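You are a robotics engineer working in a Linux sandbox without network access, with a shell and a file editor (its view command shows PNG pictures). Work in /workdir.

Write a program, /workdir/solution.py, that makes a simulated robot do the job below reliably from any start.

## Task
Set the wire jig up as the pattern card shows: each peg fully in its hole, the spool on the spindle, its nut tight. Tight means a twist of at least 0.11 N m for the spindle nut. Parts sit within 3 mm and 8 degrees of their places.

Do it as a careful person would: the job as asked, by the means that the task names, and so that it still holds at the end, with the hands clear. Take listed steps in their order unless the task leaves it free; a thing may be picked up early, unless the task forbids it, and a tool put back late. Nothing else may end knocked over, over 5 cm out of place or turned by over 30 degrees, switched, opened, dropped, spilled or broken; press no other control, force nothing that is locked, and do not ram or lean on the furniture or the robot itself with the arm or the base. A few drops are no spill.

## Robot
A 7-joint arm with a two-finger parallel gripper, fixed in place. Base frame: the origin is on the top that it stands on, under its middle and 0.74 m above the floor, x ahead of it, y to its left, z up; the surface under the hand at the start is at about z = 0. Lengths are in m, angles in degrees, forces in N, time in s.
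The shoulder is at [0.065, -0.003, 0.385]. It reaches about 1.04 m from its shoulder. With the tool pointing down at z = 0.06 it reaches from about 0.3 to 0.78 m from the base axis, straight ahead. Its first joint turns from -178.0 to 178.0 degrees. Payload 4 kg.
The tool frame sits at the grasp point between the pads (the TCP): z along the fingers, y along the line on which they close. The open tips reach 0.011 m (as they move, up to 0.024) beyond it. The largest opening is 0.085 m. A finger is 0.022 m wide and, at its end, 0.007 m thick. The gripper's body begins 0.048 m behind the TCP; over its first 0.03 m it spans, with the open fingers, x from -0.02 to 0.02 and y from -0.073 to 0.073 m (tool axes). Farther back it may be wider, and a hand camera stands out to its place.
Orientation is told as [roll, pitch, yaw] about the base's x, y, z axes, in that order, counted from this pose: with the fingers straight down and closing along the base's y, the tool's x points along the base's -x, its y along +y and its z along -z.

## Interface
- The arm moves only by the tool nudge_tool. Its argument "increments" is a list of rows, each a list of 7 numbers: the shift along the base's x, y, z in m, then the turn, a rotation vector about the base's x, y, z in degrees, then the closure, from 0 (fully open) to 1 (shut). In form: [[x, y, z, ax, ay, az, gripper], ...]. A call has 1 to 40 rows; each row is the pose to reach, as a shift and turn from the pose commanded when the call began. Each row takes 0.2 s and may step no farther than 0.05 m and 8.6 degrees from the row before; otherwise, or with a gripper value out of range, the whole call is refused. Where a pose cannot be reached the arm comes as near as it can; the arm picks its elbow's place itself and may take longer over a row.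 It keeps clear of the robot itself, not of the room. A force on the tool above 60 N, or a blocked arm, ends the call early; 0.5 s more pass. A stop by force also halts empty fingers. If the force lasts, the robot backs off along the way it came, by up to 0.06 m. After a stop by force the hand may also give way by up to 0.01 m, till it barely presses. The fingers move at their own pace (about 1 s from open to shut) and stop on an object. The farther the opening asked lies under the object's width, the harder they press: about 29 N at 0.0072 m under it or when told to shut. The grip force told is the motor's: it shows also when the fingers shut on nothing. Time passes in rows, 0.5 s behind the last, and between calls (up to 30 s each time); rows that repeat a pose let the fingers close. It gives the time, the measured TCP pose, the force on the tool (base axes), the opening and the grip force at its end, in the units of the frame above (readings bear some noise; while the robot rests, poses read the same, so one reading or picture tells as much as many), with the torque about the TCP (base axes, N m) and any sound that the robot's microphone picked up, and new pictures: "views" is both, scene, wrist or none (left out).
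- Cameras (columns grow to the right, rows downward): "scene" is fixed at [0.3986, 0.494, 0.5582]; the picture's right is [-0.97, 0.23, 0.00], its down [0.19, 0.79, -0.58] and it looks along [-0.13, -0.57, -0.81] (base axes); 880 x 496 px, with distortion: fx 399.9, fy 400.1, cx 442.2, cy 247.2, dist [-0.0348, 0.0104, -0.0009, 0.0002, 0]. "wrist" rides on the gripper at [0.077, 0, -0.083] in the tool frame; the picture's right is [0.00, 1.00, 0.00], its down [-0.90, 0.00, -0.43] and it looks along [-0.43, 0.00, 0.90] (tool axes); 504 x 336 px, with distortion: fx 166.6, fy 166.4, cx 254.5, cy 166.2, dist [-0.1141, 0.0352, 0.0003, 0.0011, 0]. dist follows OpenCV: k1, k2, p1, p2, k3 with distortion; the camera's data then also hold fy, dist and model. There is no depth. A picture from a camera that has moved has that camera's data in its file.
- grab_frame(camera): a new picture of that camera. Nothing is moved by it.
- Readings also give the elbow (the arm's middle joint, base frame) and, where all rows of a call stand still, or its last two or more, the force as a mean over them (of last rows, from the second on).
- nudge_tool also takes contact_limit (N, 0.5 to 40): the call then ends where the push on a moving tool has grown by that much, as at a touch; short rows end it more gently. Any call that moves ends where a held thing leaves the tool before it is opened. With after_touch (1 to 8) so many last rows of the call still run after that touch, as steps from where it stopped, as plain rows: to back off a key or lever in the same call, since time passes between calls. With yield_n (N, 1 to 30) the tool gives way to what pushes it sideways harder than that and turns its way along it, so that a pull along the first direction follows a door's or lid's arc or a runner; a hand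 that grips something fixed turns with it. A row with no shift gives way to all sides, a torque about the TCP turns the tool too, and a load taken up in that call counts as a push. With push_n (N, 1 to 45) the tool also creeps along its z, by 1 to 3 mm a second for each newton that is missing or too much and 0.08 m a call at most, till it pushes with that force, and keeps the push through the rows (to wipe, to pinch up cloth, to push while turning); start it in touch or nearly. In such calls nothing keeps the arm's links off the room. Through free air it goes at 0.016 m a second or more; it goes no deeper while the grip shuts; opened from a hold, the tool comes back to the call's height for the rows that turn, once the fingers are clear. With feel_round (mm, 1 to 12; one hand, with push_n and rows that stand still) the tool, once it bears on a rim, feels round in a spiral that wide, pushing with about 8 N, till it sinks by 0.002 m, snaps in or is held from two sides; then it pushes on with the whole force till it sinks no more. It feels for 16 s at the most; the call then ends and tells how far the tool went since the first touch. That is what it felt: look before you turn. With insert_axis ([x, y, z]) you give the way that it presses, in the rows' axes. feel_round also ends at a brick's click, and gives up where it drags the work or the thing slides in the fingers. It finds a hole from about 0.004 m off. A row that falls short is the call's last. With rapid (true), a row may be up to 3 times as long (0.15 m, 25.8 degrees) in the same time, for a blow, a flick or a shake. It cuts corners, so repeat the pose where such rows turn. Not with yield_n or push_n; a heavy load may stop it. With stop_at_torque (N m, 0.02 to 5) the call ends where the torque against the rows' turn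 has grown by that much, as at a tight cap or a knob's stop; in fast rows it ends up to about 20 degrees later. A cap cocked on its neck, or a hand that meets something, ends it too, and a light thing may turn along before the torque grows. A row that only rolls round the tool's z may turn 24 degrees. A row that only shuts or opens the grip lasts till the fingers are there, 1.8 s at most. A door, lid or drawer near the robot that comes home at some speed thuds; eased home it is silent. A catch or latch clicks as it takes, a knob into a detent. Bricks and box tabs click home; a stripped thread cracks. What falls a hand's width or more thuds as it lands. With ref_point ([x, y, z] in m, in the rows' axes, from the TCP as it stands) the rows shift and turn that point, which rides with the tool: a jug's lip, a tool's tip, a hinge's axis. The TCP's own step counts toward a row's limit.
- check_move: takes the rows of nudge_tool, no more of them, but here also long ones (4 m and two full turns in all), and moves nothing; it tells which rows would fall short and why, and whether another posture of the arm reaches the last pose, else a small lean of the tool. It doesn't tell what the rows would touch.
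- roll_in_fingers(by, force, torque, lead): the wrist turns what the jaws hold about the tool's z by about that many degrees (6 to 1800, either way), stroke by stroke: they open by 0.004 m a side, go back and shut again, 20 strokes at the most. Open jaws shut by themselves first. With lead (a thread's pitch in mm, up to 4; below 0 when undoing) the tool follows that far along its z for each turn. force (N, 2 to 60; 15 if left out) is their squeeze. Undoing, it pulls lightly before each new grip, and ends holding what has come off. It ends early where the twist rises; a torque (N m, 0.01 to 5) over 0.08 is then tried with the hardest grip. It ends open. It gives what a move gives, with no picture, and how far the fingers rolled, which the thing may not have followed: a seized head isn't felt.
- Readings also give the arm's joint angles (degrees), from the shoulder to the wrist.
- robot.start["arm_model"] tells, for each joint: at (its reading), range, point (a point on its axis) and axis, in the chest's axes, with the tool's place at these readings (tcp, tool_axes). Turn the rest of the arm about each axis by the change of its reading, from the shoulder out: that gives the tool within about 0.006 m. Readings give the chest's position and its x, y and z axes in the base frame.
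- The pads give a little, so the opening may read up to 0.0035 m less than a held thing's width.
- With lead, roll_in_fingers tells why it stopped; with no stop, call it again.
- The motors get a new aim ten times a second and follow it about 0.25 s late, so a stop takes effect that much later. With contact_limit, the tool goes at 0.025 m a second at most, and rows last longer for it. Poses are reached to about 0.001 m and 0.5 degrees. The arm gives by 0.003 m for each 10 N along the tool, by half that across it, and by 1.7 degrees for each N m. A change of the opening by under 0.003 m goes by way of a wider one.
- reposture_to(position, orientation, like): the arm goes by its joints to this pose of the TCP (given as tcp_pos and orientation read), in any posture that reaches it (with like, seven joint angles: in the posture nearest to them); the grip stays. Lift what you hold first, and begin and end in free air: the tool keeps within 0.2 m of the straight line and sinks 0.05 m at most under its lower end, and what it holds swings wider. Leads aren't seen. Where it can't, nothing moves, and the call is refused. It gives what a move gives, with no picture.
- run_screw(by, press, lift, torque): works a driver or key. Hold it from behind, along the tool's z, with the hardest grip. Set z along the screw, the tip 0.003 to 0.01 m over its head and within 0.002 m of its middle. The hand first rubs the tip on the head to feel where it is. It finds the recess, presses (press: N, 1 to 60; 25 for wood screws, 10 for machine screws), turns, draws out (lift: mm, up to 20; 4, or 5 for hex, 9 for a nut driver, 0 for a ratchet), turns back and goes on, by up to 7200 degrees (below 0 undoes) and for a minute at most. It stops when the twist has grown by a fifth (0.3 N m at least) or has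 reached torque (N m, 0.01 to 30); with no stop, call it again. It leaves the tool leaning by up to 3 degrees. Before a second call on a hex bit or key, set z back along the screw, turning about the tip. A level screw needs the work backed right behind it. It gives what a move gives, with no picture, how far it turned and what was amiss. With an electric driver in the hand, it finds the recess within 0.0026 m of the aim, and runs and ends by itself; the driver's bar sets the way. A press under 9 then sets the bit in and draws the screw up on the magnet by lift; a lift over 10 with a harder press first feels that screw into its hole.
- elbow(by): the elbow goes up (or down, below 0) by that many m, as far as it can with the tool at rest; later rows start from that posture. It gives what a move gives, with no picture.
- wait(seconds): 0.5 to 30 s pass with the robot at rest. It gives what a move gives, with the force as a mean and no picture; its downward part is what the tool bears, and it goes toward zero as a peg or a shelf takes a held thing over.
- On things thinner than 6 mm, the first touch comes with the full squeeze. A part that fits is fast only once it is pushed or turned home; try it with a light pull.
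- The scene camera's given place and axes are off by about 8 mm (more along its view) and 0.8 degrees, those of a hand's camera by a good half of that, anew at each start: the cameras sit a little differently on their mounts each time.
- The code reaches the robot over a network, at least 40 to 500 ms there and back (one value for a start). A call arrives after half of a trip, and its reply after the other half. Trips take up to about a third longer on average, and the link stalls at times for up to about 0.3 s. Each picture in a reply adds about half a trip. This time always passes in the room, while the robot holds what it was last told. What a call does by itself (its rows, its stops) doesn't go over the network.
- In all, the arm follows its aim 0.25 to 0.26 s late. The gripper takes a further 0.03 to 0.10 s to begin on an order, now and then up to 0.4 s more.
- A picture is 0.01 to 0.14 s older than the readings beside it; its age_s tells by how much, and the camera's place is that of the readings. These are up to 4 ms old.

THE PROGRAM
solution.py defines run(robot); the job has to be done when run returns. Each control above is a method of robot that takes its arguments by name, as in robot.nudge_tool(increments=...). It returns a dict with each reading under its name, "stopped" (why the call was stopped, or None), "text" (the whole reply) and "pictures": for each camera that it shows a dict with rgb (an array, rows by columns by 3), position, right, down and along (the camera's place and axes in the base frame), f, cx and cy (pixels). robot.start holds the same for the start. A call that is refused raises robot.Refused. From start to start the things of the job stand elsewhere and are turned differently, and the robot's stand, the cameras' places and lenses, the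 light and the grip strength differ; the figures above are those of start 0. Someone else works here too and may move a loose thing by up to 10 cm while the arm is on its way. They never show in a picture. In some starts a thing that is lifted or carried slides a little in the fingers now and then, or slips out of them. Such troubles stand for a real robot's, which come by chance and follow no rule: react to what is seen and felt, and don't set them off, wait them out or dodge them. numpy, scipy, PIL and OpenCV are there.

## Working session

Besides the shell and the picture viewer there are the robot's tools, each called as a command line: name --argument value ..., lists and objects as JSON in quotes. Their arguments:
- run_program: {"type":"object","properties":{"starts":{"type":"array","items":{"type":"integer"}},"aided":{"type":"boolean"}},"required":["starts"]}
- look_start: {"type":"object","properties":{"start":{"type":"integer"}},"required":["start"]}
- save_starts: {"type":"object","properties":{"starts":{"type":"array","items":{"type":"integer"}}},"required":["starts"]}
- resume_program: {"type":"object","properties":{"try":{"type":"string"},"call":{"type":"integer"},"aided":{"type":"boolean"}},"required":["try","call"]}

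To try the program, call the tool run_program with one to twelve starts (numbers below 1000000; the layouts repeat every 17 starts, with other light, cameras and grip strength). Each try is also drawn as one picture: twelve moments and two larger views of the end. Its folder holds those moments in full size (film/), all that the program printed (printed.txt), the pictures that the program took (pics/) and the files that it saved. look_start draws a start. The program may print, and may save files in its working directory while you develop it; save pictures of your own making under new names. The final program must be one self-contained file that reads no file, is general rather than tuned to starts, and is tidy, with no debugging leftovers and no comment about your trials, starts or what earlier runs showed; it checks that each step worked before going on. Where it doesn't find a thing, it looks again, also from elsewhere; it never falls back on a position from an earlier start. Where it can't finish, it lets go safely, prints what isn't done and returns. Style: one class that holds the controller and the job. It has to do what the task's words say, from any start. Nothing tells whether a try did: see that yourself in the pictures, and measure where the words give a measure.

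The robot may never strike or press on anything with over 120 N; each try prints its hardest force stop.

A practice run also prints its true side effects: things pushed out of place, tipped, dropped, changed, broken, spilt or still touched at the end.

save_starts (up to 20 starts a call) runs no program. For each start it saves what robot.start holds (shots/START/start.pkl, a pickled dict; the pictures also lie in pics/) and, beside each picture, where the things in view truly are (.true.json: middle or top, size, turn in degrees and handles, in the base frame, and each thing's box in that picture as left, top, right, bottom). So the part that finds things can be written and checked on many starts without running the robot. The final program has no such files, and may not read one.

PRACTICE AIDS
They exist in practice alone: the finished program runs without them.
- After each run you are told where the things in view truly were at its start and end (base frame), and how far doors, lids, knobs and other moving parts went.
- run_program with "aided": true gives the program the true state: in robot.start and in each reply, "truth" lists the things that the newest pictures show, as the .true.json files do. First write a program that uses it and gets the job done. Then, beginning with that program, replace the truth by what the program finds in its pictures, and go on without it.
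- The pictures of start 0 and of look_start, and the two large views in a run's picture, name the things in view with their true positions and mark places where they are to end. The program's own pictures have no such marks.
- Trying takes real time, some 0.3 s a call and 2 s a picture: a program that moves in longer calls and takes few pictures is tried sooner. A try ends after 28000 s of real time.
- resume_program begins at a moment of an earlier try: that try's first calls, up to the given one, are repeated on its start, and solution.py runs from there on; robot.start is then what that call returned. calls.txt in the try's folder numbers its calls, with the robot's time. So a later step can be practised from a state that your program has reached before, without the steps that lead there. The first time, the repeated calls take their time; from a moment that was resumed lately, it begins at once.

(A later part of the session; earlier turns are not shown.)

run_program --starts '[53,54,56,57,58,59,60,61,62,64,65,67]' --aided true

```text
start 53: the program ran to its end; ended at 33 s after 15 calls; force stops 0; side effects: none; picture: runs/012_start53/film.png
truly, at the start (base frame, m): wire jig middle [0.402, 0.102, 0.035], turned 53.0 degrees; large former middle [0.597, 0.303, 0.026], turned 93.0 degrees; large former middle [0.621, 0.4, 0.016], turned 38.0 degrees; medium former middle [0.484, 0.351, 0.016], turned 44.0 degrees; medium former middle [0.697, 0.274, 0.013], turned 75.0 degrees; brass peg middle [0.663, 0.298, 0.028], turned 135.0 degrees; brass peg middle [0.55, 0.041, 0.006], turned 54.0 degrees; brass peg middle [0.433, -0.057, 0.016], turned 166.0 degrees; brass peg middle [0.723, 0.219, 0.016], turned 30.0 degrees; brass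 peg middle [0.569, 0.406, 0.016], turned -154.0 degrees; copper spool middle [0.333, -0.09, 0.023], turned -162.0 degrees; spindle nut middle [0.225, -0.021, 0.019], turned -150.0 degrees; jig parts board middle [0.443, 0.109, 0.013], turned -135.0 degrees
truly, at the end (base frame, m): wire jig middle [0.402, 0.102, 0.035], turned 53.0 degrees; large former middle [0.597, 0.303, 0.026], turned 93.0 degrees; large former middle [0.621, 0.4, 0.016], turned 38.0 degrees; medium former middle [0.484, 0.351, 0.016], turned 44.0 degrees; medium former middle [0.697, 0.274, 0.013], turned 75.0 degrees; brass peg middle [0.663, 0.298, 0.028], turned 135.0 degrees; brass peg middle [0.55, 0.041, 0.006], turned 54.0 degrees; brass peg middle [0.433, -0.057, 0.016], turned 166.0 degrees; brass peg middle [0.723, 0.219, 0.016], turned 30.0 degrees; brass peg middle [0.569, 0.406, 0.016], turned -154.0 degrees; copper spool middle [0.333, -0.09, 0.023], turned -162.0 degrees; spindle nut middle [0.225, -0.021, 0.019], turned -150.0 degrees; jig pattern card middle [0.667, -0.046, 0.133], turned -135.0 degrees; jig parts board middle [0.443, 0.109, 0.013], turned -135.0 degrees
Giving up: the pattern card could not be read.
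Not done: everything

start 54: the program ran to its end; ended at 52 s after 18 calls; force stops 0; side effects: none; picture: runs/012_start54/film.png
truly, at the start (base frame, m): wire jig middle [0.444, 0.194, 0.032], turned -79.0 degrees; large former middle [0.663, 0.198, 0.016], turned 51.0 degrees; large former middle [0.679, -0.054, 0.016], turned -79.0 degrees; medium former middle [0.564, 0.014, 0.028], turned -93.0 degrees; medium former middle [0.784, -0.079, 0.016], turned -158.0 degrees; brass peg middle [0.792, -0.045, 0.016], turned 32.0 degrees; brass peg middle [0.828, 0.131, 0.016], turned 27.0 degrees; brass peg middle [0.514, -0.029, 0.028], turned 176.0 degrees; brass peg middle [0.614, 0.153, 0.028], turned 158.0 degrees; brass peg middle [0.653, 0.157, 0.028], turned 85.0 degrees; copper spool middle [0.275, 0.189, 0.011], turned -155.0 degrees; spindle nut middle [0.215, 0.068, 0.019], turned -111.0 degrees; jig pattern card middle [0.47, -0.211, 0.133], turned 178.0 degrees
truly, at the end (base frame, m): wire jig middle [0.444, 0.194, 0.032], turned -79.0 degrees; large former middle [0.663, 0.198, 0.016], turned 51.0 degrees; large former middle [0.679, -0.054, 0.016], turned -79.0 degrees; medium former middle [0.564, 0.014, 0.028], turned -93.0 degrees; medium former middle [0.784, -0.079, 0.016], turned -158.0 degrees; brass peg middle [0.792, -0.045, 0.016], turned 32.0 degrees; brass peg middle [0.828, 0.131, 0.016], turned 27.0 degrees; brass peg middle [0.514, -0.029, 0.028], turned 176.0 degrees; brass peg middle [0.614, 0.153, 0.028], turned 158.0 degrees; brass peg middle [0.653, 0.157, 0.028], turned 85.0 degrees; copper spool middle [0.275, 0.189, 0.011], turned -155.0 degrees; spindle nut middle [0.215, 0.068, 0.019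], turned -111.0 degrees; jig pattern card middle [0.47, -0.211, 0.133], turned 178.0 degrees; jig parts board middle [0.49, 0.064, 0.013], turned -180.0 degrees
Giving up: the pattern card could not be read.
Not done: everything

start 56: the program ran to its end; ended at 1146 s after 469 calls; force stops 0; side effects: none; picture: runs/012_start56/film.png
truly, at the start (base frame, m): wire jig middle [0.49, 0.156, 0.035], turned -135.0 degrees; large former middle [0.73, 0.428, 0.016], turned -54.0 degrees; large former middle [0.706, 0.341, 0.025], turned 72.0 degrees; medium former middle [0.57, 0.45, 0.016], turned 76.0 degrees; medium former middle [0.414, 0.276, 0.016], turned -40.0 degrees; brass peg middle [0.664, 0.474, 0.016], turned 118.0 degrees; brass peg middle [0.628, 0.212, 0.03], turned -179.0 degrees; brass peg middle [0.788, 0.293, 0.006], turned 45.0 degrees; brass peg middle [0.675, 0.182, 0.016], turned 175.0 degrees; brass peg middle [0.61, 0.432, 0.016], turned 109.0 degrees; copper spool middle [0.349, -0.014, 0.023], turned 178.0 degrees; spindle nut middle [0.33, 0.197, 0.007], turned 146.0 degrees; jig parts board middle [0.513, 0.18, 0.013], turned -135.0 degrees
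truly, at the end (base frame, m): wire jig middle [0.49, 0.156, 0.035], turned -135.0 degrees; large former middle [0.5, 0.137, 0.039], turned -69.0 degrees; large former middle [0.557, 0.194, 0.039], turned 72.0 degrees; medium former middle [0.457, 0.18, 0.039], turned 63.0 degrees; medium former middle [0.514, 0.236, 0.039], turned -55.0 degrees; brass peg middle [0.571, 0.151, 0.039], turned 103.0 degrees; brass peg middle [0.542, 0.123, 0.039], turned -167.0 degrees; brass peg middle [0.471, 0.222, 0.039], turned 101.0 degrees; brass peg middle [0.5, 0.194, 0.039], turned 174.0 degrees; brass peg middle [0.528, 0.165, 0.039], turned 49.0 degrees; copper spool middle [0.447, 0.084, 0.033], turned 166.0 degrees; spindle nut middle [0.447, 0.084, 0.053], turned 121.0 degrees; jig parts board middle [0.514, 0.18, 0.013], turned -135.0 degrees; jig pattern card middle [0.684, -0.036, 0.133], turned -127.0 degrees
Trying again: the spool left the fingers.
Trying again: the nut left the fingers.
The jig is set up as the card shows.

start 57: the program ran to its end; ended at 997 s after 369 calls; force stops 0; side effects: none; picture: runs/012_start57/film.png
truly, at the start (base frame, m): wire jig middle [0.296, 0.252, 0.031], turned 146.0 degrees; large former middle [0.61, 0.403, 0.016], turned 27.0 degrees; large former middle [0.528, 0.443, 0.016], turned -96.0 degrees; medium former middle [0.411, 0.132, 0.028], turned -53.0 degrees; medium former middle [0.487, 0.126, 0.028], turned -177.0 degrees; brass peg middle [0.378, 0.107, 0.028], turned -115.0 degrees; brass peg middle [0.488, 0.389, 0.016], turned -16.0 degrees; brass peg middle [0.659, 0.229, 0.016], turned 100.0 degrees; brass peg middle [0.631, 0.261, 0.028], turned -122.0 degrees; brass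 peg middle [0.451, 0.034, 0.016], turned 110.0 degrees; copper spool middle [0.203, 0.064, 0.023], turned 155.0 degrees; spindle nut middle [0.218, -0.012, 0.019], turned 179.0 degrees; jig pattern card middle [0.593, -0.064, 0.133], turned -125.0 degrees; jig parts board middle [0.407, 0.144, 0.013], turned -135.0 degrees
truly, at the end (base frame, m): wire jig middle [0.295, 0.253, 0.031], turned 146.0 degrees; large former middle [0.278, 0.24, 0.034], turned 41.0 degrees; large former middle [0.344, 0.195, 0.039], turned -99.0 degrees; medium former middle [0.311, 0.29, 0.034], turned -24.0 degrees; medium former middle [0.378, 0.246, 0.039], turned -152.0 degrees; brass peg middle [0.356, 0.285, 0.036], turned -89.0 degrees; brass peg middle [0.311, 0.218, 0.037], turned -20.0 degrees; brass peg middle [0.333, 0.251, 0.036], turned 127.0 degrees; brass peg middle [0.305, 0.174, 0.039], turned -142.0 degrees; brass peg middle [0.272, 0.195, 0.036], turned 151.0 degrees; copper spool middle [0.216, 0.282, 0.025], turned -179.0 degrees; spindle nut middle [0.215, 0.282, 0.044], turned -104.0 degrees; jig parts board middle [0.407, 0.144, 0.013], turned -135.0 degrees
The jig is set up as the card shows.

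start 58: the program ran to its end; ended at 1012 s after 353 calls; force stops 0; side effects: none; picture: runs/012_start58/film.png
truly, at the start (base frame, m): wire jig middle [0.644, 0.236, 0.035], turned 0.0 degrees; large former middle [0.508, 0.1, 0.016], turned -31.0 degrees; large former middle [0.415, 0.118, 0.016], turned 126.0 degrees; medium former middle [0.354, 0.325, 0.028], turned 0.0 degrees; medium former middle [0.488, 0.198, 0.03], turned 65.0 degrees; brass peg middle [0.37, 0.116, 0.006], turned 15.0 degrees; brass peg middle [0.335, 0.371, 0.016], turned 156.0 degrees; brass peg middle [0.368, 0.096, 0.016], turned 121.0 degrees; brass peg middle [0.328, 0.107, 0.016], turned 4.0 degrees; brass peg middle [0.721, 0.105, 0.016], turned -111.0 degrees; copper spool middle [0.868, 0.202, 0.023], turned -56.0 degrees; spindle nut middle [0.569, 0.109, 0.007], turned 171.0 degrees; jig parts board middle [0.61, 0.236, 0.013], turned 0.0 degrees; jig pattern card middle [0.609, 0.478, 0.133], turned -9.0 degrees
truly, at the end (base frame, m): wire jig middle [0.644, 0.236, 0.035], turned 0.0 degrees; large former middle [0.57, 0.256, 0.039], turned -16.0 degrees; large former middle [0.65, 0.256, 0.039], turned 126.0 degrees; medium former middle [0.65, 0.196, 0.039], turned -29.0 degrees; medium former middle [0.57, 0.196, 0.039], turned 50.0 degrees; brass peg middle [0.61, 0.216, 0.039], turned 79.0 degrees; brass peg middle [0.591, 0.296, 0.039], turned 126.0 degrees; brass peg middle [0.61, 0.176, 0.039], turned -152.0 degrees; brass peg middle [0.61, 0.256, 0.039], turned 19.0 degrees; brass peg middle [0.63, 0.296, 0.039], turned -96.0 degrees; copper spool middle [0.725, 0.255, 0.033], turned -56.0 degrees; spindle nut middle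 [0.725, 0.256, 0.053], turned -173.0 degrees; jig parts board middle [0.61, 0.236, 0.013], turned 0.0 degrees; jig pattern card middle [0.609, 0.478, 0.133], turned -9.0 degrees
The jig is set up as the card shows.

start 59: the program ran to its end; ended at 38 s after 16 calls; force stops 0; side effects: none; picture: runs/012_start59/film.png
truly, at the start (base frame, m): wire jig middle [0.347, -0.017, 0.033], turned -163.0 degrees; large former middle [0.514, 0.014, 0.016], turned -75.0 degrees; large former middle [0.783, -0.206, 0.016], turned -58.0 degrees; medium former middle [0.42, -0.188, 0.028], turned -138.0 degrees; medium former middle [0.689, -0.229, 0.028], turned 109.0 degrees; brass peg middle [0.749, -0.255, 0.016], turned 89.0 degrees; brass peg middle [0.618, -0.25, 0.006], turned 63.0 degrees; brass peg middle [0.69, -0.161, 0.021], turned 148.0 degrees; brass peg middle [0.57, -0.15, 0.03], turned -52.0 degrees; brass peg middle [0.511, -0.246, 0.016], turned -64.0 degrees; copper spool middle [0.314, -0.2, 0.023], turned 75.0 degrees; spindle nut middle [0.195, -0.253, 0.012], turned -4.0 degrees; jig pattern card middle [0.417, -0.373, 0.133], turned -178.0 degrees
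truly, at the end (base frame, m): wire jig middle [0.347, -0.017, 0.033], turned -163.0 degrees; large former middle [0.514, 0.014, 0.016], turned -75.0 degrees; large former middle [0.783, -0.206, 0.016], turned -58.0 degrees; medium former middle [0.42, -0.188, 0.028], turned -138.0 degrees; medium former middle [0.689, -0.229, 0.028], turned 109.0 degrees; brass peg middle [0.749, -0.255, 0.016], turned 89.0 degrees; brass peg middle [0.618, -0.25, 0.006], turned 63.0 degrees; brass peg middle [0.69, -0.161, 0.021], turned 148.0 degrees; brass peg middle [0.57, -0.15, 0.03], turned -52.0 degrees; brass peg middle [0.511, -0.246, 0.016], turned -64.0 degrees; copper spool middle [0.314, -0.2, 0.023], turned 75.0 degrees; spindle nut middle [0.195, -0.253, 0.012], turned -4.0 degrees; jig pattern card middle [0.417, -0.373, 0.133], turned -178.0 degrees; jig parts board middle [0.44, -0.136, 0.013], turned -180.0 degrees
Giving up: the pattern card could not be read.
Not done: everything

start 60: the program ran to its end; ended at 1249 s after 418 calls; force stops 0; side effects: none; picture: runs/012_start60/film.png
truly, at the start (base frame, m): wire jig middle [0.398, 0.332, 0.033], turned 78.0 degrees; large former middle [0.463, 0.146, 0.028], turned -50.0 degrees; large former middle [0.359, 0.056, 0.016], turned 140.0 degrees; medium former middle [0.714, 0.328, 0.016], turned -55.0 degrees; medium former middle [0.63, 0.342, 0.016], turned -143.0 degrees; brass peg middle [0.515, 0.173, 0.028], turned -37.0 degrees; brass peg middle [0.741, 0.156, 0.016], turned -155.0 degrees; brass peg middle [0.398, 0.107, 0.016], turned -67.0 degrees; brass peg middle [0.611, 0.248, 0.028], turned 153.0 degrees; brass peg middle [0.77, 0.248, 0.016], turned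 138.0 degrees; copper spool middle [0.243, 0.326, 0.019], turned -8.0 degrees; spindle nut middle [0.196, 0.121, 0.019], turned 80.0 degrees; jig parts board middle [0.44, 0.214, 0.013], turned -180.0 degrees
truly, at the end (base frame, m): wire jig middle [0.398, 0.335, 0.033], turned 78.0 degrees; large former middle [0.384, 0.365, 0.034], turned -127.0 degrees; large former middle [0.368, 0.287, 0.04], turned -60.0 degrees; medium former middle [0.443, 0.353, 0.035], turned -35.0 degrees; medium former middle [0.427, 0.275, 0.041], turned -140.0 degrees; brass peg middle [0.341, 0.353, 0.035], turned -3.0 degrees; brass peg middle [0.454, 0.31, 0.039], turned -137.0 degrees; brass peg middle [0.376, 0.326, 0.037], turned -5.0 degrees; brass peg middle [0.333, 0.315, 0.038], turned 171.0 degrees; brass peg middle [0.416, 0.318, 0.038], turned 156.0 degrees; copper spool middle [0.395, 0.418, 0.025], turned -20.0 degrees; spindle nut middle [0.395, 0.42, 0.044], turned 102.0 degrees; jig parts board middle [0.44, 0.214, 0.013], turned -180.0 degrees
The jig is set up as the card shows.

start 61: the program ran to its end; ended at 1020 s after 393 calls; force stops 0; side effects: none; picture: runs/012_start61/film.png
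truly, at the start (base frame, m): wire jig middle [0.384, 0.191, 0.035], turned -135.0 degrees; large former middle [0.704, 0.346, 0.016], turned -81.0 degrees; large former middle [0.424, 0.449, 0.016], turned -91.0 degrees; medium former middle [0.661, 0.462, 0.016], turned 96.0 degrees; medium former middle [0.4, 0.388, 0.016], turned 5.0 degrees; brass peg middle [0.592, 0.438, 0.028], turned 20.0 degrees; brass peg middle [0.55, 0.405, 0.028], turned 138.0 degrees; brass peg middle [0.555, 0.496, 0.016], turned -142.0 degrees; brass peg middle [0.64, 0.295, 0.016], turned -36.0 degrees; brass peg middle [0.596, 0.49, 0.016], turned -76.0 degrees; copper spool middle [0.225, 0.225, 0.011], turned 16.0 degrees; spindle nut middle [0.204, -0.033, 0.007], turned 20.0 degrees; jig parts board middle [0.407, 0.215, 0.013], turned -135.0 degrees; jig pattern card middle [0.585, -0.001, 0.133], turned -136.0 degrees
truly, at the end (base frame, m): wire jig middle [0.384, 0.191, 0.035], turned -135.0 degrees; large former middle [0.393, 0.172, 0.039], turned -81.0 degrees; large former middle [0.45, 0.229, 0.039], turned -177.0 degrees; medium former middle [0.407, 0.271, 0.039], turned 96.0 degrees; medium former middle [0.351, 0.214, 0.039], turned -38.0 degrees; brass peg middle [0.436, 0.158, 0.039], turned 4.0 degrees; brass peg middle [0.464, 0.186, 0.039], turned 124.0 degrees; brass peg middle [0.394, 0.229, 0.039], turned -157.0 degrees; brass peg middle [0.365, 0.257, 0.039], turned -21.0 degrees; brass peg middle [0.422, 0.201, 0.039], turned -31.0 degrees; copper spool middle [0.341, 0.119, 0.033], turned -59.0 degrees; spindle nut middle [0.34, 0.119, 0.053], turned 53.0 degrees; jig parts board middle [0.407, 0.215, 0.013], turned -135.0 degrees; jig pattern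 card middle [0.585, -0.001, 0.133], turned -136.0 degrees
The jig is set up as the card shows.

start 62: the program ran to its end; ended at 1155 s after 471 calls; force stops 0; side effects: none; picture: runs/012_start62/film.png
truly, at the start (base frame, m): wire jig middle [0.469, 0.206, 0.035], turned -111.0 degrees; large former middle [0.752, 0.316, 0.016], turned 38.0 degrees; large former middle [0.697, 0.253, 0.028], turned 33.0 degrees; medium former middle [0.772, -0.01, 0.01], turned 40.0 degrees; medium former middle [0.839, 0.198, 0.01], turned 89.0 degrees; brass peg middle [0.627, 0.049, 0.016], turned -93.0 degrees; brass peg middle [0.631, 0.139, 0.021], turned -178.0 degrees; brass peg middle [0.635, 0.315, 0.016], turned 35.0 degrees; brass peg middle [0.658, 0.202, 0.03], turned 136.0 degrees; brass peg middle [0.782, 0.044, 0.006], turned 5.0 degrees; copper spool middle [0.267, 0.088, 0.023], turned -97.0 degrees; spindle nut middle [0.238, 0.2, 0.019], turned -59.0 degrees; jig pattern card middle [0.491, -0.075, 0.133], turned -179.0 degrees; jig parts board middle [0.49, 0.164, 0.013], turned -180.0 degrees
truly, at the end (base frame, m): wire jig middle [0.469, 0.206, 0.035], turned -111.0 degrees; large former middle [0.514, 0.268, 0.039], turned 47.0 degrees; large former middle [0.486, 0.193, 0.039], turned 41.0 degrees; medium former middle [0.429, 0.215, 0.039], turned 73.0 degrees; medium former middle [0.458, 0.289, 0.039], turned 20.0 degrees; brass peg middle [0.5, 0.23, 0.039], turned -84.0 degrees; brass peg middle [0.544, 0.235, 0.039], turned -160.0 degrees; brass peg middle [0.425, 0.259, 0.039], turned 44.0 degrees; brass peg middle [0.53, 0.198, 0.039], turned 125.0 degrees; brass peg middle [0.462, 0.245, 0.039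], turned -132.0 degrees; copper spool middle [0.459, 0.123, 0.033], turned -42.0 degrees; spindle nut middle [0.459, 0.123, 0.053], turned -93.0 degrees; jig parts board middle [0.49, 0.164, 0.013], turned 180.0 degrees; jig pattern card middle [0.491, -0.075, 0.133], turned -179.0 degrees
The jig is set up as the card shows.

start 64: the program ran to its end; ended at 1053 s after 406 calls; force stops 0; side effects: none; picture: runs/012_start64/film.png
truly, at the start (base frame, m): wire jig middle [0.419, 0.227, 0.035], turned -135.0 degrees; large former middle [0.617, 0.329, 0.03], turned -109.0 degrees; large former middle [0.534, 0.436, 0.03], turned 166.0 degrees; medium former middle [0.547, 0.388, 0.023], turned 85.0 degrees; medium former middle [0.729, 0.408, 0.016], turned 95.0 degrees; brass peg middle [0.534, 0.513, 0.006], turned 44.0 degrees; brass peg middle [0.352, 0.32, 0.016], turned -37.0 degrees; brass peg middle [0.587, 0.512, 0.028], turned -45.0 degrees; brass peg middle [0.402, 0.378, 0.016], turned 11.0 degrees; brass peg middle [0.703, 0.461, 0.016], turned 3.0 degrees; copper spool middle [0.301, -0.034, 0.02], turned 140.0 degrees; spindle nut middle [0.266, 0.112, 0.019], turned 55.0 degrees; jig parts board middle [0.443, 0.25, 0.013], turned -135.0 degrees; jig pattern card middle [0.638, 0.05, 0.133], turned -146.0 degrees
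truly, at the end (base frame, m): wire jig middle [0.419, 0.227, 0.035], turned -135.0 degrees; large former middle [0.486, 0.264, 0.039], turned -138.0 degrees; large former middle [0.429, 0.208, 0.039], turned 125.0 degrees; medium former middle [0.443, 0.307, 0.039], turned 99.0 degrees; medium former middle [0.386, 0.251, 0.039], turned 95.0 degrees; brass peg middle [0.5, 0.222, 0.039], turned 57.0 degrees; brass peg middle [0.429, 0.264, 0.039], turned -51.0 degrees; brass peg middle [0.471, 0.194, 0.039], turned -57.0 degrees; brass peg middle [0.456, 0.236, 0.039], turned 27.0 degrees; brass peg middle [0.401, 0.293, 0.039], turned -1.0 degrees; copper spool middle [0.375, 0.155, 0.033], turned 152.0 degrees; spindle nut middle [0.375, 0.155, 0.053], turned -170.0 degrees; jig parts board middle [0.443, 0.25, 0.013], turned -135.0 degrees; jig pattern card middle [0.638, 0.05, 0.133], turned -146.0 degrees
The jig is set up as the card shows.

start 65: the program ran to its end; ended at 1205 s after 521 calls; force stops 0; side effects: none; picture: runs/012_start65/film.png
truly, at the start (base frame, m): wire jig middle [0.392, 0.313, 0.035], turned 123.0 degrees; large former middle [0.639, 0.393, 0.016], turned -33.0 degrees; large former middle [0.707, 0.095, 0.016], turned 174.0 degrees; medium former middle [0.563, 0.35, 0.016], turned 166.0 degrees; medium former middle [0.731, 0.342, 0.016], turned 83.0 degrees; brass peg middle [0.701, 0.355, 0.016], turned -173.0 degrees; brass peg middle [0.759, 0.198, 0.006], turned 82.0 degrees; brass peg middle [0.52, 0.134, 0.028], turned -178.0 degrees; brass peg middle [0.694, 0.3, 0.028], turned 160.0 degrees; brass peg middle [0.771, 0.249, 0.016], turned -9.0 degrees; copper spool middle [0.176,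 0.304, 0.023], turned 102.0 degrees; spindle nut middle [0.171, 0.238, 0.019], turned 133.0 degrees; jig parts board middle [0.44, 0.214, 0.013], turned 180.0 degrees
truly, at the end (base frame, m): wire jig middle [0.392, 0.313, 0.035], turned 123.0 degrees; large former middle [0.372, 0.307, 0.039], turned -17.0 degrees; large former middle [0.415, 0.24, 0.039], turned -154.0 degrees; medium former middle [0.422, 0.34, 0.038], turned 169.0 degrees; medium former middle [0.466, 0.273, 0.039], turned 86.0 degrees; brass peg middle [0.37, 0.236, 0.039], turned -155.0 degrees; brass peg middle [0.427, 0.296, 0.039], turned 14.0 degrees; brass peg middle [0.349, 0.27, 0.039], turned -145.0 degrees; brass peg middle [0.461, 0.317, 0.039], turned 177.0 degrees; brass peg middle [0.394, 0.274, 0.039], turned -7.0 degrees; copper spool middle [0.331, 0.371, 0.033], turned 43.0 degrees; spindle nut middle [0.331, 0.371, 0.053], turned 130.0 degrees; jig parts board middle [0.44, 0.214, 0.013], turned -180.0 degrees; jig pattern card middle [0.393, -0.051, 0.133], turned 178.0 degrees
Trying again: the large former is no longer where it was.
Trying again: the large former left the fingers.
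The jig is set up as the card shows.

start 67: the program ran to its end; ended at 1103 s after 388 calls; force stops 0; side effects: none; picture: runs/012_start67/film.png
truly, at the start (base frame, m): wire jig middle [0.643, 0.236, 0.035], turned 0.0 degrees; large former middle [0.438, 0.101, 0.014], turned -180.0 degrees; large former middle [0.338, 0.324, 0.028], turned 0.0 degrees; medium former middle [0.5, 0.086, 0.016], turned 154.0 degrees; medium former middle [0.294, 0.166, 0.016], turned -150.0 degrees; brass peg middle [0.295, 0.239, 0.006], turned -88.0 degrees; brass peg middle [0.303, 0.352, 0.016], turned -27.0 degrees; brass peg middle [0.404, 0.259, 0.028], turned -71.0 degrees; brass peg middle [0.256, 0.241, 0.016], turned 153.0 degrees; brass peg middle [0.586, 0.099, 0.016], turned -99.0 degrees; copper spool middle [0.874, 0.343, 0.02], turned 97.0 degrees; spindle nut middle [0.77, 0.086, 0.007], turned 42.0 degrees; jig pattern card middle [0.578, 0.483, 0.133], turned 8.0 degrees
truly, at the end (base frame, m): wire jig middle [0.644, 0.236, 0.035], turned 0.0 degrees; large former middle [0.65, 0.256, 0.039], turned -37.0 degrees; large former middle [0.57, 0.256, 0.039], turned -13.0 degrees; medium former middle [0.65, 0.196, 0.039], turned 168.0 degrees; medium former middle [0.57, 0.197, 0.039], turned -165.0 degrees; brass peg middle [0.59, 0.297, 0.039], turned -117.0 degrees; brass peg middle [0.61, 0.257, 0.039], turned -13.0 degrees; brass peg middle [0.63, 0.296, 0.039], turned -87.0 degrees; brass peg middle [0.61, 0.176, 0.039], turned 125.0 degrees; brass peg middle [0.61, 0.216, 0.039], turned -85.0 degrees; copper spool middle [0.725, 0.256, 0.033], turned 97.0 degrees; spindle nut middle [0.725, 0.256, 0.053],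 turned 59.0 degrees; jig parts board middle [0.61, 0.236, 0.013], turned 0.0 degrees; jig pattern card middle [0.578, 0.483, 0.133], turned 8.0 degrees
The jig is set up as the card shows.
```

```bash
cd /workdir; ls; ls runs; wc -l src/*.py
```

```text
__pycache__
dev
mk.sh
pics
runs
shots
solution.py
src
start0
002_start0
004_start0
005_start0
006_start0
007_start18
007_start20
008_start34
008_start36
008_start37
008_start38
008_start39
008_start40
008_start41
008_start42
008_start43
009_start44
009_start45
009_start46
009_start47
009_start48
009_start49
009_start50
010_start51
010_start52
010_start53
011_start51
012_start53
012_start54
012_start56
012_start57
012_start58
012_start59
012_start60
012_start61
012_start62
012_start64
012_start65
012_start67
   58 src/p0_head.py
  251 src/p1_geometry.py
  215 src/p2_scene.py
  205 src/p3_parts.py
   93 src/p4_grips.py
  292 src/p5_motion.py
  378 src/p6_job.py
 1492 total
```

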